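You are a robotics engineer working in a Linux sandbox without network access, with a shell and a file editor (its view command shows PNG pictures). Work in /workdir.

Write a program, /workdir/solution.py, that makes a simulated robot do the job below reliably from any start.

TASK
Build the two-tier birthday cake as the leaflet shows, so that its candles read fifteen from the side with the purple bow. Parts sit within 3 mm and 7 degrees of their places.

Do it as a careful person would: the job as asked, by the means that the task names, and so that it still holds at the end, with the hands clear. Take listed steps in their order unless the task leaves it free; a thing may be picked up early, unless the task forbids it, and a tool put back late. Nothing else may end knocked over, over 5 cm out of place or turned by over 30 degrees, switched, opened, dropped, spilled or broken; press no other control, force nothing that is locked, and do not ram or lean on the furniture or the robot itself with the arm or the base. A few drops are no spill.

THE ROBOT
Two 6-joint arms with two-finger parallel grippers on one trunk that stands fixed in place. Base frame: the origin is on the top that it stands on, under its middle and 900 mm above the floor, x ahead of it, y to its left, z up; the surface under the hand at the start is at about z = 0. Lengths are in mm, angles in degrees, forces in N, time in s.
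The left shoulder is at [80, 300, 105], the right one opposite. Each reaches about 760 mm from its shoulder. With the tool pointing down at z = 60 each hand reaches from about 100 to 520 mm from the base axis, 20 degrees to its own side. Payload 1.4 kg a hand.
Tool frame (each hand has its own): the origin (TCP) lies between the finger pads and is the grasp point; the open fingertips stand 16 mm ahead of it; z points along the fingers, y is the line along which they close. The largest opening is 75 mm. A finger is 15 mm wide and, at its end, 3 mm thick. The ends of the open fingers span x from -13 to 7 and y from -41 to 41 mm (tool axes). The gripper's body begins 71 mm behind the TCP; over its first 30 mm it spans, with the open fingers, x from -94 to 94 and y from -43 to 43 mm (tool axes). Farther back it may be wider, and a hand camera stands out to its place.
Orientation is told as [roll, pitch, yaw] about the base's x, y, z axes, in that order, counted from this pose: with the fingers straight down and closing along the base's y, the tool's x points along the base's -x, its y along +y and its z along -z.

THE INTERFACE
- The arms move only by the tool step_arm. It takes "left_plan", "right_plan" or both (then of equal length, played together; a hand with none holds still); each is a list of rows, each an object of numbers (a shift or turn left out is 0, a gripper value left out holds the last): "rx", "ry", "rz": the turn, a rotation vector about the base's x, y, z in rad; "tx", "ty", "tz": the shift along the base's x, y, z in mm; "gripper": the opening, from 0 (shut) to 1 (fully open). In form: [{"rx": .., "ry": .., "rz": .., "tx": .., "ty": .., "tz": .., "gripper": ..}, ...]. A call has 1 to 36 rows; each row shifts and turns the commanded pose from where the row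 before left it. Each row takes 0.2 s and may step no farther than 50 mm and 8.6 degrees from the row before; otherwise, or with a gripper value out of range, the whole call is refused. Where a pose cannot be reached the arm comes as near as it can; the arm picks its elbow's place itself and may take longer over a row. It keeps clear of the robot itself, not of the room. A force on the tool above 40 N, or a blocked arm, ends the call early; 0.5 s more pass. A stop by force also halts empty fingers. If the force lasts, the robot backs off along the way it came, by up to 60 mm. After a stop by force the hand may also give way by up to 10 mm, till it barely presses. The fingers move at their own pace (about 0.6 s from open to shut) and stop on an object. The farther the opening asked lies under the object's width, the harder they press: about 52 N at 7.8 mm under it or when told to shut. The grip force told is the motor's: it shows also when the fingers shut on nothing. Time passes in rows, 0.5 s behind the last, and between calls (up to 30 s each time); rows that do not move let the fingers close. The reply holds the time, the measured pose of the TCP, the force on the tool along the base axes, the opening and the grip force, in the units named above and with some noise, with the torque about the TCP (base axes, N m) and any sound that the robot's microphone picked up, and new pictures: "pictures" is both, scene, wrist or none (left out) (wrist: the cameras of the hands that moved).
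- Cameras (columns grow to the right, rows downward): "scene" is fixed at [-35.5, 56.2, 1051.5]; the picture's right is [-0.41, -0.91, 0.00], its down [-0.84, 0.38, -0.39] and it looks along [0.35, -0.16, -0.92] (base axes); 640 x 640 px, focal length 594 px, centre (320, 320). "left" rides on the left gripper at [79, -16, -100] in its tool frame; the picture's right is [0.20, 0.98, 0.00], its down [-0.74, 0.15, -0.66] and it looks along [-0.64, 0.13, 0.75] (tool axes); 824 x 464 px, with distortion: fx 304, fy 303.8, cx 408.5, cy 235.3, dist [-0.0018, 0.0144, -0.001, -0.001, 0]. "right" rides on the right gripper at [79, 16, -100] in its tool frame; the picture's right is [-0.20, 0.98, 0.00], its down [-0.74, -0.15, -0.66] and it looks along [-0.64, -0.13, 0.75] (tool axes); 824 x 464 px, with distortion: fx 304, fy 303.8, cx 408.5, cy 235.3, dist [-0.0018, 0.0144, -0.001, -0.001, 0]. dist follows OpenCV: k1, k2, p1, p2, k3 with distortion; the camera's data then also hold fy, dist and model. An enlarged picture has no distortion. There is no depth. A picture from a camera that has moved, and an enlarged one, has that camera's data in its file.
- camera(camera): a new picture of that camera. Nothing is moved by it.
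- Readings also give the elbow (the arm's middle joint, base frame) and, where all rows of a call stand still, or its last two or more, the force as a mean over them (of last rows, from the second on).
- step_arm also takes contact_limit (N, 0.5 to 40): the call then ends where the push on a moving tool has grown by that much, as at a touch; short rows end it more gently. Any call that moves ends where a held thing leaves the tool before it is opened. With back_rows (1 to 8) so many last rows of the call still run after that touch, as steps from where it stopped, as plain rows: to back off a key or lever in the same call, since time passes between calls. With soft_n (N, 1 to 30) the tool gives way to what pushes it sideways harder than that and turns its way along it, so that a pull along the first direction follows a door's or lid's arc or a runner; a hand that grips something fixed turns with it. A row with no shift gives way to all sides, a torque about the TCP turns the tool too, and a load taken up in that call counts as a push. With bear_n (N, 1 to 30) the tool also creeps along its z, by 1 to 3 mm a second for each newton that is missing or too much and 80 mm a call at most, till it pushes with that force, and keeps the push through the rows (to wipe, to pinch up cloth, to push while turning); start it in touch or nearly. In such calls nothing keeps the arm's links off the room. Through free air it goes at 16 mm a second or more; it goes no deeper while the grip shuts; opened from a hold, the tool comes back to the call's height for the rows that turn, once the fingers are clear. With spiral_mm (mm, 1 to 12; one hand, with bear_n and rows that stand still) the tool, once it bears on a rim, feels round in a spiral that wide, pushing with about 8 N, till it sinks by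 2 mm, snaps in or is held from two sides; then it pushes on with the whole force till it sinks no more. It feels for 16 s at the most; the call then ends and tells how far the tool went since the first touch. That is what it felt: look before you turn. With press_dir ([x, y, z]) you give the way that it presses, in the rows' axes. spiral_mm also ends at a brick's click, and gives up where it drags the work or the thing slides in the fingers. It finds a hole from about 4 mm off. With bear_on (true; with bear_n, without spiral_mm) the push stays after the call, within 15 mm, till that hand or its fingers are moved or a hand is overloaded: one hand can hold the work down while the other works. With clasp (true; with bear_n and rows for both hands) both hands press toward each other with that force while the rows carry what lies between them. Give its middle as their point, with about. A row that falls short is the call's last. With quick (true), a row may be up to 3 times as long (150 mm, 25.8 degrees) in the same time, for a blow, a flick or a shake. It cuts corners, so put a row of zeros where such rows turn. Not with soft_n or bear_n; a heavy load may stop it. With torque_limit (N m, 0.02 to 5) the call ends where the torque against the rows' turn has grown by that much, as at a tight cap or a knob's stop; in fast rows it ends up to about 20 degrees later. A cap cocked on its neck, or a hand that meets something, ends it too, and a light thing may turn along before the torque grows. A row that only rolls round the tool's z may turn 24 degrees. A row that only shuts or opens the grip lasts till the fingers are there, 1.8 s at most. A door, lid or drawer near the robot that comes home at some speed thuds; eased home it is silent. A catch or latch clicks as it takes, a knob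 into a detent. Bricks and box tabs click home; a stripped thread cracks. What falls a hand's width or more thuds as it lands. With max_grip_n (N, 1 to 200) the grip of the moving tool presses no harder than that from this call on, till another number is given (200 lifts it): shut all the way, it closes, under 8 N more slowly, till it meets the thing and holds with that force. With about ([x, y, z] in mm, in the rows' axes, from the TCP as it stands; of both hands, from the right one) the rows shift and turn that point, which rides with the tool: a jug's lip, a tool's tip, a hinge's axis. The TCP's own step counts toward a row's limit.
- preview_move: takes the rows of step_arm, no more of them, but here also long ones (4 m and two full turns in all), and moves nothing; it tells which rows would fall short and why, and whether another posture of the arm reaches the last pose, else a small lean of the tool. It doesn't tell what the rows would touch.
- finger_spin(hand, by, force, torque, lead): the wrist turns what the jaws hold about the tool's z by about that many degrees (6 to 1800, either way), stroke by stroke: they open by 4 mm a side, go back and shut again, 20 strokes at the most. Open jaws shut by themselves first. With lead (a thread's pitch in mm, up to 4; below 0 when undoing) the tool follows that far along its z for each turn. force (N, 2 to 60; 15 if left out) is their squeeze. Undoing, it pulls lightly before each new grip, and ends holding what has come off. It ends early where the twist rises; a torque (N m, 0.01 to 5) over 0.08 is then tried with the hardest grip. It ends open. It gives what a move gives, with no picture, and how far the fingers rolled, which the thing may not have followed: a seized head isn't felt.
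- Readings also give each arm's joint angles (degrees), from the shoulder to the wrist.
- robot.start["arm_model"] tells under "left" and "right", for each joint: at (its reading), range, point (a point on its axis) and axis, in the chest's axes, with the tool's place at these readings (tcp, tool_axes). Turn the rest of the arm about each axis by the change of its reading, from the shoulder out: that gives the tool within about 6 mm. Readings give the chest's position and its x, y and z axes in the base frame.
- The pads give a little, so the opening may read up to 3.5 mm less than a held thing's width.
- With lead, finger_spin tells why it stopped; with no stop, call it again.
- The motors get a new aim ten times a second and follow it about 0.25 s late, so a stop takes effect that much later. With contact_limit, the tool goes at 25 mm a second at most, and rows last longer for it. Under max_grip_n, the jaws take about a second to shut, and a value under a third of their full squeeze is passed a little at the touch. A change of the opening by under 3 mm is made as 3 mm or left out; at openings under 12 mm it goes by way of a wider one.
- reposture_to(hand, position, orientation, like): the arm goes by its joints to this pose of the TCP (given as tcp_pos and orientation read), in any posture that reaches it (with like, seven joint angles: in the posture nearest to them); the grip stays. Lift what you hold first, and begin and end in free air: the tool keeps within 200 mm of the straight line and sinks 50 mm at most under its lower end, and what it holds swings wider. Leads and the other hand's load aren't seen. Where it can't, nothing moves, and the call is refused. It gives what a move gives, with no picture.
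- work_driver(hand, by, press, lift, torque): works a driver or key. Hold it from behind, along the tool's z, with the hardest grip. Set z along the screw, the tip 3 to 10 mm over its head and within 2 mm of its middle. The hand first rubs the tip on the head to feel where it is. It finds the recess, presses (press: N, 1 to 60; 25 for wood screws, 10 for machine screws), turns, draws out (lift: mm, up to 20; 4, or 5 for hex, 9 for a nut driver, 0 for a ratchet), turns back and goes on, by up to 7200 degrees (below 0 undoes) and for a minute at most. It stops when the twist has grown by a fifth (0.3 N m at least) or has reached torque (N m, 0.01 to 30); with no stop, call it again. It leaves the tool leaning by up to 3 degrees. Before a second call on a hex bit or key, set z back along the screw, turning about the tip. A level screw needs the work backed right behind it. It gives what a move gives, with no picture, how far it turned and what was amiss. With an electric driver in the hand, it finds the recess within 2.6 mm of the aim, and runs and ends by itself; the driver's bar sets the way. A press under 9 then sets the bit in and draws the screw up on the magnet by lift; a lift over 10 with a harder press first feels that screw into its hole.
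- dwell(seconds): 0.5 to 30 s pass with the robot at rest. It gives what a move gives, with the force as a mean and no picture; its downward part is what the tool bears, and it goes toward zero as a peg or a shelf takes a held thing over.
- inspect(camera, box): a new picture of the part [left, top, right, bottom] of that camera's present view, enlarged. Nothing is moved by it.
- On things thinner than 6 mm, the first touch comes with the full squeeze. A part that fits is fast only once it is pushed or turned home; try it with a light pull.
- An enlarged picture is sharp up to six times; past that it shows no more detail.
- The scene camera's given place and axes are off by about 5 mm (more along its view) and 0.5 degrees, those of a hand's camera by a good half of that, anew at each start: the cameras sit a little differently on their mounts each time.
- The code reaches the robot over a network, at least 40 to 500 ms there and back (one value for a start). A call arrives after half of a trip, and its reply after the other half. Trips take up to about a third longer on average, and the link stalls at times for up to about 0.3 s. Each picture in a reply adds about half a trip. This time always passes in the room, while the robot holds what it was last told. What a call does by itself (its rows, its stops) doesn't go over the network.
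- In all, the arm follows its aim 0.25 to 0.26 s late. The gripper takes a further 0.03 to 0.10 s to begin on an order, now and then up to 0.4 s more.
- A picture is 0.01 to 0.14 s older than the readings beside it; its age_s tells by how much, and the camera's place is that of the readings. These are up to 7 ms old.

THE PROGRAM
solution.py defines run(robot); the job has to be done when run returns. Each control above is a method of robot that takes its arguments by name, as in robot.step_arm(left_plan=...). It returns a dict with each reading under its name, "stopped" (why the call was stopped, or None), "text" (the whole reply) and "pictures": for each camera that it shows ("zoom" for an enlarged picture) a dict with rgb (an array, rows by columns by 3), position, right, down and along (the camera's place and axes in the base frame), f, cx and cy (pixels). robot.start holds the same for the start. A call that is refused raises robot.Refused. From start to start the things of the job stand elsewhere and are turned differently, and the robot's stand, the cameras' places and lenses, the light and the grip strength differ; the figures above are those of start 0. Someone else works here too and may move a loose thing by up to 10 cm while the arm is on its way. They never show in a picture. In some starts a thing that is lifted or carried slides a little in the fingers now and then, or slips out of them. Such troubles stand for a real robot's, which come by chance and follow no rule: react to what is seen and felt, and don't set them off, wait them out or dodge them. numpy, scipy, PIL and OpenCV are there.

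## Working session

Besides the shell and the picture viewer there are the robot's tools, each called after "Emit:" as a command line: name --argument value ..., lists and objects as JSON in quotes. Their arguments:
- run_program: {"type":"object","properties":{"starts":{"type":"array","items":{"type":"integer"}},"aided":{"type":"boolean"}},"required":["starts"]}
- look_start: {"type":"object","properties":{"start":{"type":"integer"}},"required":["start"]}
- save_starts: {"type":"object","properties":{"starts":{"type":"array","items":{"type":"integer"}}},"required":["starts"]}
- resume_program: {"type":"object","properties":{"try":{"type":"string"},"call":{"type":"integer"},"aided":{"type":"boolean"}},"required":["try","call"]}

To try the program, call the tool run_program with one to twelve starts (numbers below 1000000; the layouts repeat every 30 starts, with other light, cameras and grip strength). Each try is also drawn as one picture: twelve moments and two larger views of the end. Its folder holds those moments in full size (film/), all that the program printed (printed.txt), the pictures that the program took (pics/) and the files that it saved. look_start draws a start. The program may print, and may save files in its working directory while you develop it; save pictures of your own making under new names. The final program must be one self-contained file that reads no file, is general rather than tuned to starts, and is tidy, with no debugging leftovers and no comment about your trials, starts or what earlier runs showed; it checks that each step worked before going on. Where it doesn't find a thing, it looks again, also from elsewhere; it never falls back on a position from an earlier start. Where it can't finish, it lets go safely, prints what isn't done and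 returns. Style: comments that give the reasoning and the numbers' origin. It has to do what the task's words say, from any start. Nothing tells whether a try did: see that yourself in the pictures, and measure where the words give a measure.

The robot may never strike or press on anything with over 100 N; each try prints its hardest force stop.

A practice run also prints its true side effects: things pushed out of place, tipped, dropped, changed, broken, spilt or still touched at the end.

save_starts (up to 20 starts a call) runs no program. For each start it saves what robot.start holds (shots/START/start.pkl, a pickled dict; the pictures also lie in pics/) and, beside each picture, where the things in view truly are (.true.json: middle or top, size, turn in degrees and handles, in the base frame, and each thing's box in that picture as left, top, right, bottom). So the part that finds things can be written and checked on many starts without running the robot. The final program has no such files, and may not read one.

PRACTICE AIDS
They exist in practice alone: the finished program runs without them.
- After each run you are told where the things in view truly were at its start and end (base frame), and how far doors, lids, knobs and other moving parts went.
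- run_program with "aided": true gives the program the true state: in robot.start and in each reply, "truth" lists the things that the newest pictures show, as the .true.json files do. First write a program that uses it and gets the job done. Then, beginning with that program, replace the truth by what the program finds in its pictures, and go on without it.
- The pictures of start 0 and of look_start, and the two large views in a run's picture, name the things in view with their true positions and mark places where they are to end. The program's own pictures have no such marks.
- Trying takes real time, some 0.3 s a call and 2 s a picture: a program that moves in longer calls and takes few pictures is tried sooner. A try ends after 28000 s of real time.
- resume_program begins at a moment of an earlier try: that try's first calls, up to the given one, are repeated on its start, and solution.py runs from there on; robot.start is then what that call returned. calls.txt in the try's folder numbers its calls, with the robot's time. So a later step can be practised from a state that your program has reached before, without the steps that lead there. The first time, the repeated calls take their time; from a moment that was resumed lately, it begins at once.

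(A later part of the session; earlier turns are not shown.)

```bash
cd /workdir; cat src/h_job.py
```

```text
# ---------------------------------------------------------------- the job

TRIES = 12           # for each place


class Place:
    """Where a part belongs: at a pose in the frame of one of the cakes, in a step of the leaflet."""

    def __init__(self, step, shape, base, *position):
        self.step, self.shape, self.base, self.local = step, shape, base, pose(position)
        self.thing = None


class Job:
    def __init__(self, robot):
        self.rig = Rig(robot)
        self.world, self.arms, self.eyes = self.rig.world, self.rig.arms, Lookout(self.rig)
        self.aim = None          # the place that the part in hand is meant for
        self.places = [
            *(Place(2, PILLAR, BIG_CAKE, x, y, BIG_TOP - 32) for x, y in PILLAR_HOLES),
            *(Place(3, ROSES[name], BIG_CAKE, x, y, BIG_TOP - 24) for name, holes in ROSE_HOLES.items() for x, y in holes),
            Place(4, SMALL_CAKE, BIG_CAKE, 0, 0, BIG_TOP + 62 - SMALL_PEG),
            Place(5, CROWN, SMALL_CAKE, 0, 0, SMALL_TOP),
            *(Place(6, CANDLES[name], SMALL_CAKE, x, y, SMALL_TOP - CANDLE_PEG) for name, (x, y) in SLOTS.items())]

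    def base(self, place):
        return self.world.named(place.base)[0]

    def seat(self, place):
        return self.base(place).T @ place.local

    def sits(self, place, thing):
        """Whether a part is measured to be in a place: the task's limits, and half a mm for the measuring."""
        off = inv(self.seat(place) @ thing.shape.middle) @ self.world.where(thing) @ thing.shape.middle
        turn = angle_between(off[:3, 2], UP) if thing.shape.round else np.linalg.norm(to_twist(off)[3:])
        return np.linalg.norm(off[:2, 3]) < 3.5 and abs(off[2, 3]) < 3 and turn < 7 * DEG

    def loose(self, shape):
        return [t for t in self.world.named(shape) if t not in [place.thing for place in self.places]]

    # -- gripping

    def take(self, plan):
        """Grips a part where it lies, or from the other hand."""
        thing, hand, giver, arm = plan.thing, plan.hand, plan.thing.hand, self.arms[plan.hand]

        def tool(back):
            return self.world.where(thing) @ plan.grip @ pose((0, 0, -back))

        self.rig.go(hand, self.world.readings_for(hand, tool(BACK)), plan.width + SPARE, ask=giver is None)
        outside = arm.tool
        try:
            for back in (BACK / 2, 0):
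                self.confirm(plan, first=back > 0)
                arm.slide(tool(back), plan.width + SPARE)
                arm.settle(tool(back), np.zeros(3), np.diag([1, 1, 0.7, 25, 25, 25]), 2.5 if back else 1.5, 3)
            arm.shut_gently() if thing.shape is SMALL_CAKE else arm.shut()
            if not (arm.holds() and plan.width - 7 < arm.state.width < plan.width + 6):
                self.world.shunned[hand].append(arm.state.q)
                raise Astray(thing, f"the fingers missed the {thing.shape.name}")
        except Setback:
            arm.open_to(plan.width + SPARE)
            arm.slide(outside, anyhow=True)
            raise
        self.world.hand_to(thing, hand)
        self.withdraw(giver) if giver else self.lift(thing)
        self.gauge(thing)

    def lift(self, thing):
        """Lifts a part just gripped. If that is stopped, the part is put back, to be gripped anew."""
        arm, stood = self.arms[thing.hand], self.world.where(thing)
        try:
            arm.slide(shifted(arm.tool, lift_height(thing.shape, stood) * UP))
        except Setback:
            if arm.holds():
                with contextlib.suppress(Setback):
                    arm.slide(stood @ inv(thing.T), step=5, anyhow=True)
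                self.let_go(thing)
                self.world.reset(thing, stood, (2, 4))
            raise

    def confirm(self, plan, first):
        """Checks from close by that a part is as the plan has it, and that the grip still has room."""
        thing = plan.thing
        if thing.hand:
            self.eyes.gauge(thing, [plan.hand, thing.hand][:1 + first], (0.7, 2) if first else (0.2, 0.5))
            return
        before = thing.T
        if self.eyes.look(plan.hand, thing)[0] < (FITS_WELL if first and not thing.sought else FITS):
            raise Astray(thing, f"the {thing.shape.name} is not as it was")
        space, tools = Space(self.world, plan.hand, [thing], []), np.array([before, thing.T]) @ plan.grip
        was, now = space.gap(space.joints(tools), plan.width + SPARE)
        if now < min(was, 0) - 3:
            raise Setback(f"the {thing.shape.name} calls for another grip")

    def gauge(self, thing):
        """Makes sure of a part's pose in the hand; where the hand's own camera cannot, the other helps."""
        hand, eyes, colours = thing.hand, [], set(thing.shape.samples)
        if self.eyes.gauge(thing, [hand], (1.5, 4)) >= colours:
            return
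        for _ in range(3):
            eyes.append(self.world.camera(self.rig.views[-1 - bool(eyes)])[:3, 3])
            seen = self.eyes.view_from(OTHER[hand], apply(self.world.where(thing), thing.shape.skin), eyes, without=[thing], rise=(5, 60))
            found = self.eyes.gauge(thing, [OTHER[hand]] * seen + [hand], (1.5, 4))
            # Where the other hand does not get to, what could be checked has to do for now.
            if found >= colours or found and not seen:
                return
        if found:
            return
        self.lay_down(thing)
        raise Astray(thing, f"the {thing.shape.name} could not be made out in the hand")

    def withdraw(self, hand):
        """Eases the arm, so that it does not spring, opens the fingers and backs them out."""
        arm = self.arms[hand]
        for move in (lambda: arm.shift_joints(np.zeros(6)), lambda: arm.open_to(arm.state.width + LET_GO + 2),
                     lambda: arm.slide(arm.tool @ pose((0, 0, -BACK)), anyhow=True)):
            with contextlib.suppress(Setback):
                move()

    def let_go(self, thing):
        hand = thing.hand
        self.world.hand_to(thing, None)
        self.withdraw(hand)

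    def set_down(self, thing, T):
        hand, arm = thing.hand, self.arms[thing.hand]
        self.rig.go(hand, self.world.readings_for(hand, shifted(T, 26 * UP) @ inv(thing.T), arm.load))
        self.eyes.gauge(thing, [hand], (1, 2))
        for height in (12, -2):
            arm.slide(shifted(T, height * UP) @ inv(thing.T), step=5)
            arm.settle(shifted(T, height * UP) @ inv(thing.T), thing.T[:3, 3], np.diag([1, 1, 0.1, 40, 40, 40]), 2.5, 3 * (height > 0))
        self.let_go(thing)
        self.world.reset(thing, T, (3, 3, 1, 1, 1, 4))
        self.eyes.look(hand, thing)

    def lay_down(self, thing):
        """Frees the hand: the small cake goes back where it stood, any other part onto the bare table."""
        T = thing.stood if thing.shape is SMALL_CAKE else resting_place(self.world, thing)
        if T is None:
            raise Setback(f"no room to lay the {thing.shape.name} down")
        self.set_down(thing, T)

    # -- placing

    def put(self, plan, place):
        """Fits a held part into its seat, lets it go, and checks that it sits."""
        thing, hand, base = plan.thing, plan.hand, self.base(place)
        Fitting(self.eyes, plan, base, place.local).run()
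        self.let_go(thing)
        # Let go, the part drops home and rights itself; the small cake may also stay up on the pillars.
        T = self.seat(place) @ pose(R=rot(2, to_twist(inv(self.seat(place)) @ thing.T)[5] * thing.shape.round))
        if thing.shape is SMALL_CAKE:
            self.world.reset(thing, shifted(T, 3 * UP), (1.5, 1.5, 4, 3, 3, 2))
        else:
            self.world.reset(thing, T, (1, 1, 3, 2, 2, 2))
        shares = [self.eyes.look(camera, base, thing)[1] for camera in (OTHER[hand], hand)]
        if not (np.min(shares) >= FITS and self.sits(place, thing)):
            # One view tells little of depth, and taking a part out again has its own risks.
            self.world.loosen(thing, (2, 3))
            shares += [share for share, in self.eyes.look_round([thing], 3, rise=(15, 50))]
        if np.greater_equal(shares, FITS).sum() <= np.less(shares, FITS).sum():
            raise Astray(thing, f"the {thing.shape.name} is not seen in its place")
        if not self.sits(place, thing):
            raise Setback(f"the {thing.shape.name} does not sit right")

    def carry(self, thing, place):
        """Gets a held part into its place, from hand to hand if need be."""
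        for _ in range(5):
            plan = plan_held(self.world, thing, self.seat(place))
            if plan.cost == np.inf:
                break
            if plan.at is None:
                return self.put(plan, place)
            self.rig.go(thing.hand, self.world.readings_for(thing.hand, plan.at @ inv(thing.T)))
            self.take(plan)
        self.lay_down(thing)
        raise Astray(thing, f"the {thing.shape.name} could not be got to its place with that grip")

    def hardest_first(self, places):
        """A place that its neighbours would make hard to reach is filled before them."""
        def cost(place):
            others = [p.shape.solids.at(self.seat(p)) for p in places if p is not place]
            return min(place_costs(self.world, hand, place.shape, Grips.of(place.shape), self.seat(place), others).min()
                       for hand in HANDS)

        return sorted(places, key=cost, reverse=True) if len(places) > 1 else places

    def fetch(self, places):
        """Picks up a part for one of these places."""
        known = [place for place in self.hardest_first(places) if self.loose(place.shape)]
        if not known:
            return self.eyes.seek_everywhere()
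        options = []
        for bold, place in itertools.product((False, True), known):
            options.append((plan_pick(self.world, self.loose(place.shape), self.seat(place), bold), place))
            if options[-1][0].cost < 5 * HANDOVER_COST:
                break
        plan, place = min(options, key=lambda option: option[0].cost)
        if plan.cost == np.inf:
            self.world.shunned = {hand: [] for hand in HANDS}
            raise Astray(self.loose(place.shape)[0], f"no grip suits the {place.shape.name}")
        if plan.thing.score < SURE and not plan.thing.sought:
            return self.eyes.seek(plan.thing)
        self.aim, plan.thing.stood = place, plan.thing.T
        self.take(plan)
        if plan.at is not None:
            self.set_down(plan.thing, plan.at)

    def fill(self, places):
        """One attempt to fill one of these places, from whatever state the last one left."""
        held = [t for t in self.world.things if t.hand]
        if not held:
            self.fetch(places)
        for thing in [t for t in self.world.things if t.hand]:
            self.carry(thing, self.aim)

    def recover(self, setback):
        """Makes the model true again after a setback."""
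        lost = [setback.thing] if isinstance(setback, Astray) and not setback.thing.hand else []
        for thing in [t for t in self.world.things if t.hand]:
            self.arms[thing.hand].send(np.zeros((3, 6)))
            if not self.arms[thing.hand].holds():
                self.world.hand_to(thing, None)
                lost.append(thing)
        for thing in lost:
            self.eyes.seek(thing)

    def open_places(self):
        """The places still to be filled in the first unfinished step of the leaflet."""
        for step in sorted({place.step for place in self.places}):
            places = [place for place in self.places if place.step == step]
            for place in places:
                if place.thing not in self.world.things:
                    place.thing = next((t for t in self.loose(place.shape) if not t.hand and self.sits(place, t)), None)
                    if place.thing:
                        self.world.shunned = {hand: [] for hand in HANDS}
            if not all(place.thing for place in places):
                return [place for place in places if not place.thing]
        return []

    def review(self):
        """Looks at the finished cake from several sides. A part that no view finds in its place is sought anew."""
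        places = [place for place in self.places if place.shape is not PILLAR]
        for place in places:
            self.world.loosen(place.thing, (1, 2))
        shares = self.eyes.look_round([place.thing for place in places], 4, distance=(230, 330), rise=(10, 45))
        for place, seen in zip(places, np.transpose(shares)):
            if (seen < FITS).sum() > 1 and not (seen >= FITS).any() or not self.sits(place, place.thing):
                raise Astray(place.thing, f"the {place.shape.name} has not stayed in its place")

    def build(self):
        """Works through the leaflet; tells whether all is done."""
        tries = collections.Counter()
        while True:
            places = self.open_places()
            state = sum(place.thing is not None for place in self.places)
            tries[state] += 1
            if tries[state] > TRIES:
                return False
            try:
                if not places:
                    self.review()
                    return True
                self.fill(places)
            except Setback as setback:
                print(setback)
                with contextlib.suppress(Setback):
                    self.recover(setback)

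    def stand_clear(self):
        for thing in [t for t in self.world.things if t.hand] * 3:
            with contextlib.suppress(Setback):
                if thing.hand:
                    self.lay_down(thing)
        self.rig.stand_back()


def run(robot):
    job = Job(robot)
    try:
        job.eyes.survey()
    except Setback as setback:
        print(f"Nothing is built: {setback}.")
        return
    done = job.build()
    job.stand_clear()
    missing = [place.shape.name for place in job.places if place.thing not in job.world.things]
    print("The cake is built." if done else f"Not done: {', '.join(missing) or 'the last check'}.")
```

```bash
cd /workdir; cat src/e_take.py
```

```text
# ---------------------------------------------------------------- grips

MASS = {SMALL_CAKE: 0.46, PILLAR: 0.02, CROWN: 0.03, **dict.fromkeys([*ROSES.values(), *CANDLES.values()], 0.01)}
# The heights above its seat at which a part is let go, enters its hole, and is brought by the free move.
# A candle leaves the fingers little room between the cake's top and the crown's head.
HEIGHTS = {SMALL_CAKE: (0, SMALL_PEG, SMALL_PEG + 18), PILLAR: (0, 32, 50), CROWN: (0, 40, 58),
           **dict.fromkeys(ROSES.values(), (0, 24, 42)), **dict.fromkeys(CANDLES.values(), (5, CANDLE_PEG, 30))}
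ALL_ROUND = np.arange(0, 360, 10)
FACES, EDGES = (90, 270), (0, 180)
# Where a shape is gripped: the point (y, z) between the fingers, its width there, turns about its axis, and a cost.
STATIONS = {
    PILLAR: [((0, z), width, ALL_ROUND, cost) for z, width, cost in ((89, 24, 0), (68, 18, 0), (56, 18, 0.2), (16, 14, 1))],
    SMALL_CAKE: [((0, 85), 12, ALL_ROUND + 5, 0)],
    CROWN: [((0, z), width, ALL_ROUND, cost) for z, width, cost in ((52, 31, 0.5), (62, 36, 1), (24, 19.2, 0), (10, 19.2, 0.5))],
    **dict.fromkeys(ROSES.values(), [((0, 35), 30, ALL_ROUND, 0), ((0, 10), 5.1, ALL_ROUND, 1)]),
    CANDLES["candle 1"]: [((0, z), 12, FACES, cost) for z, cost in ((22, 0.5), (29, 0.5), (42, 0), (57, 0.3))]
    + [((-3.8, 52), 17, EDGES, 1), ((0, 22), 23, EDGES, 1.5), ((0, 8), 3.6, FACES, 1.5), ((0, 8), 10, EDGES, 2)],
    CANDLES["candle 5"]: [((0, z), 12, FACES, cost) for z, cost in ((22, 0.5), (29, 0.5), (43, 0), (59, 0.3))]
    + [((0.6, 58), 23, EDGES, 1.5), ((0, 31), 26.7, EDGES, 1), ((0, 8), 3.6, FACES, 1.5), ((0, 8), 10, EDGES, 2)]}
SPARE = 14           # by so much the fingers open wider than the part: twice the hand's error, on each side
LET_GO = 7           # and by so much to let go of it
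BACK = 35            # the straight way in and out: the fingertips' 16 mm and the widest part's half
HANDOVER_COST = 4.0  # about that of a grip with 2 mm of room: a hand-over is one more thing that may fail


class Grips:
    """All ways to grip a shape. T[kind, spin] are the tool's poses in the shape's frame.

    Only a round shape has more than one spin: it may be put down at another than it was taken.
    """

    def __init__(self, T, width, cost):
        self.T, self.width, self.cost = np.array(T), np.array(width, float), np.array(cost, float)

    @staticmethod
    @functools.cache
    def of(shape, bold=False):
        """bold: a rose's head is nearly a ball, so the fingers may also close on it askew."""
        rows = []
        for (point, width, spins, cost), lean, back, skew in itertools.product(
                STATIONS[shape], range(-170, 181, 10), (2, 10), (0, -20, 20, -40, 40, -60, 60)):
            if skew and not (bold and shape in ROSES.values() and width > 10 and back > 2 and 30 <= abs(lean) <= 150):
                continue
            turn = rot(2, np.array(spins) * DEG) @ rot(1, lean * DEG) @ TOOL_DOWN @ rot(2, skew * DEG)
            T = pose((0, *point), turn) @ pose((1.5, 0, -back))
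            # The fingers must shut on this station first, and pass the rest of the shape on their way in.
            shut = shape.solids.gap(*hand_spheres("left", shifted(T[0], np.outer((0, 2, -2), UP)), width)).min(1)
            way_in = T[0] @ pose(np.outer(range(0, -BACK, -7), UP))
            if shut[0] > -0.8 and shape.solids.gap(*hand_spheres("left", way_in, width + SPARE)).min() > 3:
                # The small cake hangs safest where its dowel lies along the fingers.
                cost += back / 16 + abs(skew) / 20 + (lean / 25) ** 2 * (shape is SMALL_CAKE)
                # A digit's outline has steps, and a finger that is 2 mm off may close on the wrong one.
                cost += 4 * (shape in CANDLES.values() and shut.min() < -0.8)
                rows += [(T, width, cost)] if shape.round else [(t[None], width, cost) for t in T]
        return Grips(*zip(*rows))

    @classmethod
    def present(cls, thing, width):
        """The grip that a part is held with. The holes' play lets it go in leaning by 3 degrees."""
        spins = rot(2, ALL_ROUND * DEG if thing.shape.round else np.zeros(1))
        leans = [np.eye(3)] + [rot(2, a) @ rot(0, 3 * DEG) @ rot(2, -a) for a in np.arange(0, 360, 60) * DEG]
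        rows = [(pose(R=lean @ twist @ spins) @ inv(thing.T), width, (k > 0) + cost)
                for k, lean in enumerate(leans) for twist, cost in twists(thing.shape)]
        return cls(*zip(*rows))

    @functools.cache
    def giving(self, hand, kind):
        """The cost of each kind of grip for a hand from which the other is to take the part with this kind."""
        return crowding(hand, self.T, self.width + LET_GO, self.T[kind, 0], self.width[kind], SPARE).min(1)


def twists(shape):
    """The turns with which a part goes into its seat, and their costs: a slot has play for 4 degrees."""
    return [(rot(2, a * DEG), abs(a) / 3) for a in ((0, 4, -4) if shape in CANDLES.values() else (0,))]


def tightness(gap):
    """The cost of a gap: nothing at 12 mm, 4 at 2 mm and 10 where it grazes."""
    return np.where(gap > GRAZE, 4 * ((12 - np.clip(gap, GRAZE, 12)) / 10) ** 3, np.inf)


def stance_cost(space, tool, width, spare, rises):
    """The cost of tool poses (..., 4, 4) that are entered along the fingers and left upward, or the reverse."""
    shape, tool = tool.shape[:-2], tool.reshape(-1, 4, 4)
    width, alive, cost = np.broadcast_to(width, shape).ravel(), np.arange(len(tool)), np.full(len(tool), np.inf)
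    gap, room = np.full(len(tool), 12.0), np.full(len(tool), 14 * DEG)
    for back, rise in [(0, 0), (BACK, 0), (BACK / 2, 0)] + [(0, rise) for rise in rises]:
        q = space.joints(shifted(tool[alive] @ pose((0, 0, -back)), rise * UP))
        gap[alive] = np.minimum(gap[alive], space.gap(q, width[alive] + spare * (rise == 0), 12))
        room[alive] = np.minimum(room[alive], joint_room(q))
        alive = alive[gap[alive] > GRAZE]
    cost[alive] = (tightness(gap) + 5 * (1 - room / (14 * DEG)) ** 2)[alive]
    return cost.reshape(shape)


def lift_height(shape, T):
    """How far a part is lifted straight up: a standing one may stick in a hole as deep as its peg."""
    return 18 + HEIGHTS[shape][1] * (T[2, 2] > 0.9)


def pick_costs(world, hand, thing, grips, T, without=()):
    """The cost of each grip for lifting a part from pose T, or for laying it there."""
    space, rise = Space(world, hand, [thing, *without], []), lift_height(thing.shape, T)
    return stance_cost(space, T @ grips.T, grips.width[:, None], SPARE, (rise / 2, rise)) + grips.cost[:, None]


def place_costs(world, hand, shape, grips, seat, extra=()):
    """The cost of each grip for lowering a part into its seat."""
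    space = Space(world, hand, [t for t in world.things if t.hand], list(extra))
    low, depth, hover = HEIGHTS[shape]
    space.load, tool = MASS[shape], shifted(seat, low * UP) @ grips.T
    # A push along the fingers is steadiest, and the camera sees the peg best from the side.
    eye = unit(apply(tool, CAMERA[hand][None, :3, 3])[..., 0, :] - seat[:3, 3])
    # The small cake springs back along the fingers' line when it is let go. Unless that is a
    # diagonal of its four pegs, it twists itself off the pillars.
    askew = np.arctan2(grips.T[..., 1, 1], grips.T[..., 0, 1]) / DEG % 90 - 45
    return (stance_cost(space, tool, grips.width[:, None], LET_GO, (depth / 2 + 4, hover - low))
            + 1.2 * (1 + tool[..., 2, 2]) + np.abs(eye[..., 2]) ** 4 + grips.cost[:, None]
            + np.minimum((askew / 3) ** 2, 30) * (shape is SMALL_CAKE))


def crowding(hand, tools, widths, other, width, spare):
    """The cost of a hand's grips on a part that the other hand has with the grip `other`."""
    solids = Solids.join([gripper_solids(OTHER[hand], width + wider).at(other @ pose((0, 0, -back)))
                          for wider, back in ((0, 0), (spare, 0), (spare, 20))])
    gap = np.full(tools.shape[:2], 14.0)
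    for back in (0, 15, 30):
        alive = np.nonzero(gap > 2)
        spheres = hand_spheres(hand, tools[alive] @ pose((0, 0, -back)), widths[alive[0]])
        gap[alive] = np.minimum(gap[alive], solids.gap(*spheres, 14).min(-1))
    # Both arms' errors add up here, so the gap counts as 2 mm less.
    return tightness(np.where(gap > 2, gap - 2, -np.inf))


def ways_on(world, shape, grips, seat):
    """Yields the cost of getting a part to its seat, for each hand and each kind of grip.

    At first without a hand-over, then with one more allowed each time.
    """
    costs = {hand: np.min([place_costs(world, hand, shape, grips, seat @ pose(R=twist)).min(1) + cost
                           for twist, cost in twists(shape)], axis=0) for hand in HANDS}
    yield costs
    # Grips much like one that was tried tell little that is new; on a candle, though, every mm counts.
    most, alike = (10, 19) if shape.round else (120, 1)
    marks = apply(grips.T[:, 0], [(0, 0, 0), (0, 0, -40), (0, 30, 0)])
    for _ in range(0 if shape is SMALL_CAKE else 3):
        before, costs = costs, dict(costs)
        for hand in HANDS:
            left = before[OTHER[hand]].copy()
            for _ in range(most):
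                k = left.argmin()
                if left[k] == np.inf:
                    break
                costs[hand] = np.minimum(costs[hand], left[k] + HANDOVER_COST + grips.giving(hand, k) + grips.cost)
                left[np.linalg.norm(marks - marks[k], axis=-1).max(1) < alike] = np.inf
        yield costs


class Plan:
    """The next thing to do with a part: which hand is to grip it how, and where it is to be then."""

    def __init__(self, cost=np.inf, thing=None, hand=None, grip=None, width=None, at=None):
        self.cost, self.thing, self.hand, self.grip, self.width, self.at = cost, thing, hand, grip, width, at


def cheapest(plans):
    return min(plans, key=lambda plan: plan.cost, default=Plan())


def best_grip(thing, hand, grips, costs, at=None):
    kind, spin = np.unravel_index(costs.argmin(), costs.shape)
    return Plan(costs[kind, spin], thing, hand, grips.T[kind, spin], grips.width[kind], at)


def plan_pick(world, things, seat, bold=False):
    """The best part and grip to begin the way to a seat with.

    bold: with grips askew too, and nudging other loose parts that lie in the fingers' way.
    """
    shape, best = things[0].shape, Plan()
    grips = Grips.of(shape, bold)
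    picks = {(thing, hand): pick_costs(world, hand, thing, grips, thing.T) for thing in things for hand in HANDS}
    if bold:
        light = [t for t in world.things if t.shape in MASS and t.shape is not SMALL_CAKE and t.T[2, 3] < BIG_TOP / 2]
        picks = {(thing, hand): np.minimum(costs, pick_costs(world, hand, thing, grips, thing.T, light) + 8)
                 for (thing, hand), costs in picks.items()}
    least = min(costs.min() for costs in picks.values())
    for count, onward in enumerate(ways_on(world, shape, grips, seat)):
        best = cheapest(best_grip(thing, hand, grips, costs + onward[hand][:, None]) for (thing, hand), costs in picks.items())
        if best.cost <= least + min(costs.min() for costs in onward.values()) + (count + 1) * (HANDOVER_COST + 1):
            break
    if shape is not SMALL_CAKE:
        return best
    # The small cake is too heavy to hand over, but it fits its stand at each quarter turn.
    for quarters in (1, 2, 3):
        turned = things[0].T @ pose(R=rot(2, quarters * np.pi / 2))
        there = {hand: pick_costs(world, hand, things[0], grips, turned) for hand in HANDS}
        then = HANDOVER_COST + min((there[hand] + onward[hand][:, None]).min() for hand in HANDS)
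        best = cheapest([best] + [best_grip(things[0], hand, grips, picks[things[0], hand] + there[hand] + then, turned)
                                  for hand in HANDS])
    return best


def plan_meeting(world, thing, grips, onward):
    """Where the hands best meet, and how the other one takes the part, given its costs from there on."""
    giver, taker, rng, best = thing.hand, OTHER[thing.hand], world.rng, Plan()
    given, width = inv(thing.T), world.arms[giver].width + 2
    kinds = np.flatnonzero(np.isfinite(onward))
    costs = (crowding(taker, grips.T[kinds], grips.width[kinds] + SPARE, given, width, LET_GO)
             + onward[kinds, None] + HANDOVER_COST)
    # The hands meet over the table's middle, in one of many random poses that suit both arms.
    spaces = {hand: Space(world, hand, [thing], []) for hand in HANDS}
    meetings = pose(rng.uniform((180, -260, 110), (430, 260, 380), (6000, 3)), Rotation.random(6000, random_state=rng).as_matrix())
    q = spaces[giver].joints(meetings @ given)
    meetings = meetings[(joint_room(q) > 8 * DEG) & (Space(world, giver, others=[]).gap(q, width) > MARGIN)]
    for k in np.argsort((costs + rng.uniform(0, 0.7, costs.shape)).ravel())[:60]:
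        kind, spin = kinds[k // costs.shape[1]], k % costs.shape[1]
        cost, grip, wide = costs.ravel()[k], grips.T[kind, spin], grips.width[kind]
        if cost >= best.cost:
            continue
        at = meetings[joint_room(spaces[taker].joints(meetings @ grip)) > 8 * DEG][:40]
        extra = (stance_cost(spaces[giver], at @ given, width, LET_GO, ()) + at[:, 2, 3] / 300
                 + stance_cost(spaces[taker], at @ grip, wide, SPARE, ()))
        for i in np.argsort(extra)[:3]:
            if cost + extra[i] < best.cost:
                arm = world.arm_solids(giver, ArmState(spaces[giver].joints(at[i] @ given), 0, width))
                if Space(world, taker, [thing], [arm]).gap(spaces[taker].joints(at[i, None] @ grip), wide)[0] > 1:
                    best = Plan(cost + extra[i], thing, taker, grip, wide, at[i])
    return best


def plan_held(world, thing, seat):
    """What to do with a held part: the grip as it is to stand on the seat, or a hand-over."""
    held, grips = Grips.present(thing, world.arms[thing.hand].width + 2), Grips.of(thing.shape)
    best = best_grip(thing, thing.hand, held, place_costs(world, thing.hand, thing.shape, held, seat))
    if thing.shape is not SMALL_CAKE and best.cost > 2 * HANDOVER_COST:
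        for count, onward in enumerate(ways_on(world, thing.shape, grips, seat)):
            best = cheapest([best, plan_meeting(world, thing, grips, onward[OTHER[thing.hand]])])
            if best.cost < (count + 4) * HANDOVER_COST:
                break
    return best


def resting_place(world, thing):
    """A pose just above a free spot of the table, at which the hand can let a part go; or None."""
    hand, rng, count = thing.hand, world.rng, 600
    turns = rot(2, rng.uniform(0, 2 * np.pi, count)) @ rot(1, rng.uniform(0, 1.2, count)) @ rot(2, rng.uniform(0, 2 * np.pi, count))
    T = pose(rng.uniform((200, -450, 0), (500, 450, 0), (count, 3)), turns @ TOOL_DOWN @ thing.T[:3, :3])
    T[:, 2, 3] = 3 - apply(T, thing.shape.corners)[..., 2].min(1)
    space, middle = Space(world, hand, [thing], []), (T @ thing.shape.middle)[:, :3, 3]
    cost = (stance_cost(space, T @ inv(thing.T), world.arms[hand].width, SPARE, (20, 40)) + middle[:, 2] / 5
            + tightness(space.solids.gap(middle, thing.shape.radius + 10)))
    return T[cost.argmin()] if cost.min() < np.inf else None
```

```bash
cd /workdir; cat src/f_move.py
```

```text
# ---------------------------------------------------------------- moving

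class Setback(Exception):
    """A step did not work. What follows is to look again and plan anew."""


class Astray(Setback):
    """A thing is not where or how it was thought to be."""

    def __init__(self, thing, message):
        super().__init__(message)
        self.thing = thing


# Fitted to the differences between aims and readings. A joint yields by SAG for each N m of a
# load, and by OWN_SAG for each N m of the arm's weight. It stays put till its aim is ahead by
# FRICTION, and by BINDING more for each N m that it bears.
SAG = np.array([0.7, 0.55, 0.7, 4.2, 5.0, 0]) * DEG
OWN_SAG = np.array([0, 0.03, 0.03, 0, 0.4, 0]) * DEG
FRICTION = np.array([0.36, 0.28, 0.2, 0.66, 0.58, 0.66]) * DEG
BINDING = np.array([0, 0.12, 0.15, 0.38, 1.15, 0]) * DEG
JOINT_SETS = [list(s) for n in (1, 2, 3, 6) for s in itertools.combinations(range(6), n)]


def tool_reading(reply, hand):
    R = Rotation.from_euler("xyz", reply[hand + "_orientation"], degrees=True).as_matrix()
    return pose(reply[hand + "_tcp_pos"], R @ TOOL_DOWN)


def steps_of(poses):
    """The shifts and turns, in the base's axes, that lead from each pose to the next."""
    turns = Rotation.from_matrix(poses[1:, :3, :3] @ poses[:-1, :3, :3].transpose(0, 2, 1)).as_rotvec()
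    return np.hstack([np.diff(poses[:, :3, 3], axis=0), turns])


def rows_of(steps):
    return [dict(zip(("tx", "ty", "tz", "rx", "ry", "rz"), map(float, step))) for step in steps]


def rows_needed(steps):
    """In rows of 47 mm and 8.2 degrees: a little under the interface's limits."""
    return np.maximum(np.linalg.norm(steps[:, :3], axis=1) / 47, np.linalg.norm(steps[:, 3:], axis=1) / (8.2 * DEG))


class Arm:
    """One arm: it turns wanted joint readings into rows, and makes up for the joints' friction."""

    def __init__(self, rig, hand):
        self.rig, self.hand, self.aim = rig, hand, tool_reading(rig.robot.start, hand)
        self.lead, self.travel, self.squeeze = np.zeros(6), np.zeros(6), 0.0
        self.extra = np.zeros((2, 6))      # each joint's sag and friction beyond the model's, as learned on the spot

    @property
    def load(self):
        return sum(MASS[t.shape] for t in self.rig.world.things if t.hand == self.hand)

    @property
    def state(self):
        return self.rig.world.arms[self.hand]

    @property
    def tool(self):
        return self.rig.world.tool(self.hand)

    def send(self, steps, width=None, **options):
        for first in range(0, len(steps), 36):
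            rows = rows_of(steps[first:first + 36])
            if width is not None:
                rows[0]["gripper"] = float(np.clip(width / 75, 0, 1))
            reply = self.rig.robot.step_arm(**{self.hand + "_plan": rows}, **options)
            self.rig.read(reply)
            if reply["stopped"] or "out of reach" in reply["text"]:
                self.take_bearings(reply)
                raise Setback(f"the {self.hand} arm stopped: {reply['stopped'] or 'out of reach'}")

    def take_bearings(self, reply):
        """After a stop the aim is the measured pose. After a shortfall it has to be made so."""
        self.aim, self.lead, self.extra = tool_reading(reply, self.hand), np.zeros(6), np.zeros((2, 6))
        if not reply["stopped"]:
            self.rig.world.shunned[self.hand].append(self.state.q)
            with contextlib.suppress(self.rig.robot.Refused):
                self.rig.read(self.rig.robot.reposture_to(
                    hand=self.hand, position=reply[self.hand + "_tcp_pos"], orientation=reply[self.hand + "_orientation"],
                    like=reply[self.hand + "_joint angles"]))

    def aim_for(self, q):
        """The joints' aims that bring them to readings q: ahead by their friction, and up by their sag."""
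        own, whole = weight_torques(q, 0), weight_torques(q, self.load)
        friction = FRICTION + BINDING * np.abs(whole) + self.extra[1]
        aim = q + friction * self.lead - SAG * (whole - own) - OWN_SAG * own + self.extra[0]
        return np.clip(aim, JOINT_MIN + DEG, JOINT_MAX - DEG)

    def check_aim(self, wanted):
        """Near the other arm the robot may cut a move short without a word, and its aim stays behind too.

        Friction and sag account for a miss of 2 degrees at most.
        """
        if np.abs(self.state.q - wanted).max() > 2.1 * DEG:
            self.aim = forward(self.hand, self.aim_for(self.state.q))

    def follow(self, path, width=None):
        """Goes through readings, a row for each."""
        aims, before = [], self.state.q
        for q in path:
            self.lead = np.clip(self.lead + (q - before) / (0.1 * DEG), -1, 1)
            self.travel = np.clip(self.travel + (q - before) / (0.5 * DEG), -1, 1)
            aims.append(self.aim_for(q))
            before = q
        poses = np.concatenate([self.aim[None], forward(self.hand, np.array(aims))])
        steps = steps_of(poses)
        parts = np.maximum(np.ceil(rows_needed(steps)), 1).astype(int)
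        self.aim = poses[-1]
        self.send(np.vstack([np.repeat(steps / parts[:, None], parts, axis=0), np.zeros((1, 6))]), width)

    def path_along(self, legs, pace=1.0):
        """A route's readings row by row, easing into and out of each leg so that no corner is cut."""
        path = []
        for leg in legs:
            count = max(1.5 * rows_needed(steps_of(forward(self.hand, leg))).max() * (len(leg) - 1),
                        np.abs(leg[-1] - leg[0]).max() / (8 * DEG))
            u = np.linspace(0, 1, int(count / pace) + 3)[1:]
            at = (u - 0.5 * np.sin(2 * np.pi * u) / (2 * np.pi)) * (len(leg) - 1)
            path.append(np.array([np.interp(at, range(len(leg)), joint) for joint in leg.T]).T)
        return np.vstack(path)

    def first_barred(self, path):
        """Asks the robot, which has its own idea of how near an arm may come to the rest of it.

        Gives the first posture that it would not reach, or None.
        """
        path = path[np.linspace(0, len(path) - 1, min(len(path), 36)).astype(int)]
        rows = rows_of(steps_of(np.concatenate([self.aim[None], forward(self.hand, path)])))
        try:
            short = re.search(r"fall short: row (\d+)", self.rig.robot.preview_move(**{self.hand + "_plan": rows})["text"])
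        except self.rig.robot.Refused:
            return None
        return path[int(short[1]) - 1] if short else None

    def readings_for(self, tool):
        """The readings at a nearby pose of the tool, with the play that the way there takes up."""
        world, q = self.rig.world, self.state.q
        for _ in range(2):
            q = world.readings_for(self.hand, tool, self.load,
                                   np.clip(self.travel + (q - self.state.q) / (0.5 * DEG), -1, 1), 1)
        return q

    def slide(self, goal, width=None, step=9.0, anyhow=False):
        """Takes the tool straight to a pose, `step` mm a row; the other arm makes way if need be.

        anyhow: for a retreat, which is made as far as the joints' limits allow.
        """
        start = self.tool
        twist = to_twist(inv(start) @ goal)
        count = int(max(np.linalg.norm(twist[:3]), 200 * np.linalg.norm(twist[3:])) / step) + 1
        path = self.readings_for(start @ from_twist(np.linspace(0, 1, count + 1)[1:, None] * twist))
        if not anyhow and joint_room(path).min() < min(joint_room(self.state.q), 0) - DEG:
            raise Setback(f"the {self.hand} arm would pass a joint's limit")
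        path = np.clip(path, JOINT_MIN + DEG, JOINT_MAX - DEG)
        if self.first_barred(path) is not None:
            with contextlib.suppress(Setback):
                self.rig.make_way(OTHER[self.hand])
        self.follow(path, width)

    def shift_joints(self, change):
        """Moves some joints a little; gives what they fell short by. The others are eased, so that they stay."""
        wanted, moved = self.state.q + change, change != 0
        self.lead = np.where(moved, np.sign(change), 0.3 * self.lead)
        self.follow([wanted])
        return (wanted - self.state.q) * moved

    def effects(self, point):
        """6 x 6: how each joint shifts a point of the tool and turns the tool, in the base's axes."""
        return joint_twists(self.hand, self.rig.world.true_joints(self.hand, self.state), pose(apply(self.tool, point[None])[0]))

    def settle(self, goal, point, weights, within, tries):
        """Corrects the tool's pose till the weighted miss of a point on it is `within` of its goal.

        A joint that is moved lands some 0.2 degrees off, so the fewest that will do are moved.
        """
        for left in range(tries, -1, -1):
            miss = weights @ steps_of(np.array([self.tool @ pose(point), goal @ pose(point)]))[0]
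            if np.linalg.norm(miss) < within or not left:
                return np.linalg.norm(miss)
            J, changes = weights @ self.effects(point), np.zeros((len(JOINT_SETS), 6))
            least, most = np.minimum(JOINT_MIN + 2 * DEG - self.state.q, 0), np.maximum(JOINT_MAX - 2 * DEG - self.state.q, 0)
            for change, joints in zip(changes, JOINT_SETS):
                change[joints] = np.linalg.solve(J[:, joints].T @ J[:, joints] + 100 * np.eye(len(joints)), J[:, joints].T @ miss)
            changes = np.clip(changes, least, most)
            expected = ((changes @ J.T - miss) ** 2).sum(1) + (0.12 * DEG) ** 2 * (changes != 0) @ (J ** 2).sum(0)
            change = changes[expected.argmin()]
            short = np.clip(self.shift_joints(change), -0.8 * DEG, 0.8 * DEG)
            self.extra = np.clip(self.extra + [0.35 * short, 0.15 * short * np.sign(change)],
                                 np.array([[-1.5], [-0.3]]) * DEG, np.array([[1.5], [0.6]]) * DEG)

    def dip(self, point, drop):
        """Lowers a point of the tool by the shoulder alone, so that the other joints' friction keeps the aim true."""
        self.shift_joints(np.eye(6)[1] * -drop / self.effects(point)[2, 1])

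    def poke(self, goal, tip, lever, within, past):
        """Dips a held part's tip so far past its goal at a hole's mouth, from 5.5 mm above.

        What counts is the miss that is left where the shoulder's arc comes down to the goal's
        height. lever: how far from the tip a turn's error tells.
        """
        arc, mouth = self.effects(tip)[:, 1], apply(goal, tip[None])[0]
        arc = arc / arc[2]
        weights = np.diag([1, 1, 0, lever, lever, lever]) @ (np.eye(6) - np.outer(arc, np.eye(6)[2]))
        weights[2, 2] = 0.12
        self.settle(pose(mouth) @ from_twist(5.5 * arc) @ pose(-mouth) @ goal, tip, weights, within, 8)
        self.dip(tip, apply(self.tool, tip[None])[0, 2] - mouth[2] + past)

    def open_to(self, width):
        self.send(np.zeros((2, 6)), width)

    def shut(self):
        self.send(np.zeros((6, 6)), 0, max_grip_n=25)

    def shut_gently(self):
        """Grips the small cake's 12 mm dowel. That takes 4.5 N, at which it is 10 mm thick; from 7 N on it is dented.

        The limit on the force is passed at the touch, so the fingers start from right beside the dowel.
        They move in steps of 3 mm, and one more step would crush it. So the limit is lowered at once,
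        which keeps them where they are, and a grip that has come out too weak is not tightened but begun anew, once the cake has rested.
        """
        for _ in range(8):
            self.send(np.zeros((3, 6)), 12.4, max_grip_n=200)
            with contextlib.suppress(Setback):
                self.send(np.zeros((1, 6)), 0, max_grip_n=10)
                self.send(np.zeros((1, 6)), max_grip_n=6)
                self.send(np.zeros((1, 6)), max_grip_n=1)
                if self.state.width < (10.15 if self.squeeze > 5 else 9.95):
                    return
            self.send(np.zeros((20, 6)), 19, max_grip_n=200)

    def holds(self):
        return self.state.width > 0.8 and self.squeeze > 1.5


class Rig:
    """Both arms with their cameras, and the filter that they feed."""

    def __init__(self, robot):
        self.robot, self.arms = robot, {}
        self.world = World({hand: ArmState(inverse(hand, tool_reading(robot.start, hand)), np.zeros(6),
                                           robot.start[hand + "_gripper_width"]) for hand in HANDS})
        self.arms = {hand: Arm(self, hand) for hand in HANDS}
        self.views = [View(hand, robot.start["pictures"][hand], self.world.arms) for hand in HANDS]

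    def read(self, reply):
        for hand, arm in self.arms.items():
            arm.squeeze = reply[hand + "_finger_force"]
            self.world.arm_moved(hand, ArmState(inverse(hand, tool_reading(reply, hand)), arm.travel,
                                                reply[hand + "_gripper_width"], arm.load))

    def picture(self, hand):
        # A row that stands still lets the arm come to rest, and gives readings along with the picture.
        reply = self.robot.step_arm(**{hand + "_plan": [{"tx": 0}]}, pictures="wrist")
        self.read(reply)
        self.views = self.views[-35:] + [View(hand, reply["pictures"][hand], self.world.arms)]
        return self.views[-1]

    def space(self, hand, extra=()):
        other = OTHER[hand]
        return Space(self.world, hand, others=[self.world.arm_solids(other, self.world.arms[other]), *extra])

    def go(self, hand, q, width=None, extra=(), ask=True):
        """Takes an arm to readings q by a clear route. With `ask`, the other arm makes way if need be."""
        arm = self.arms[hand]
        level = any(t.hand == hand and t.shape is SMALL_CAKE for t in self.world.things)
        wide, alone = max(arm.state.width, width or 0), Space(self.world, hand, others=list(extra))
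        start = np.clip(arm.state.q, USEFUL_MIN + 2.5 * DEG, JOINT_MAX - 2.5 * DEG)
        for attempt in range(4):
            if ask and (attempt or self.space(hand, extra).gap(q[None], wide)[0] < alone.gap(q[None], wide, MARGIN)[0] - 2):
                self.make_way(OTHER[hand], [*extra, self.world.arm_solids(hand, ArmState(q, 0, wide))], extra)
            space = self.space(hand, extra)
            legs = (level_route(space, wide, *self.world.chain_at(hand, np.array([start, q]), space.load)[0]) if level
                    else route(space, wide, start, q))
            if legs is not None:
                path = arm.path_along(legs, 0.5 if level else 1)
                if (barred := arm.first_barred(path)) is None:
                    arm.extra = np.zeros((2, 6))
                    arm.follow(path, width)
                    return arm.check_aim(path[-1])
                self.world.shunned[hand].append(barred)
            elif attempt or not ask:
                break
        self.world.shunned[hand] += [q] * ask
        raise Setback(f"no clear route for the {hand} arm")

    def make_way(self, hand, clear_of=(), extra=()):
        """Parks an empty hand, farther out if the first place is too near to these solids."""
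        state = self.world.arms[hand]
        park = PARKS[hand][Space(self.world, hand, others=list(clear_of)).gap(PARKS[hand], state.width, 50).argmax()]
        if not any(t.hand == hand for t in self.world.things) and np.abs(state.q - park).max() > 5 * DEG:
            self.go(hand, park, extra=extra, ask=False)

    def stand_back(self):
        """Parks both hands. One may be in the other's way, so each has two goes."""
        for hand in HANDS * 2:
            with contextlib.suppress(Setback):
                self.make_way(hand)
```

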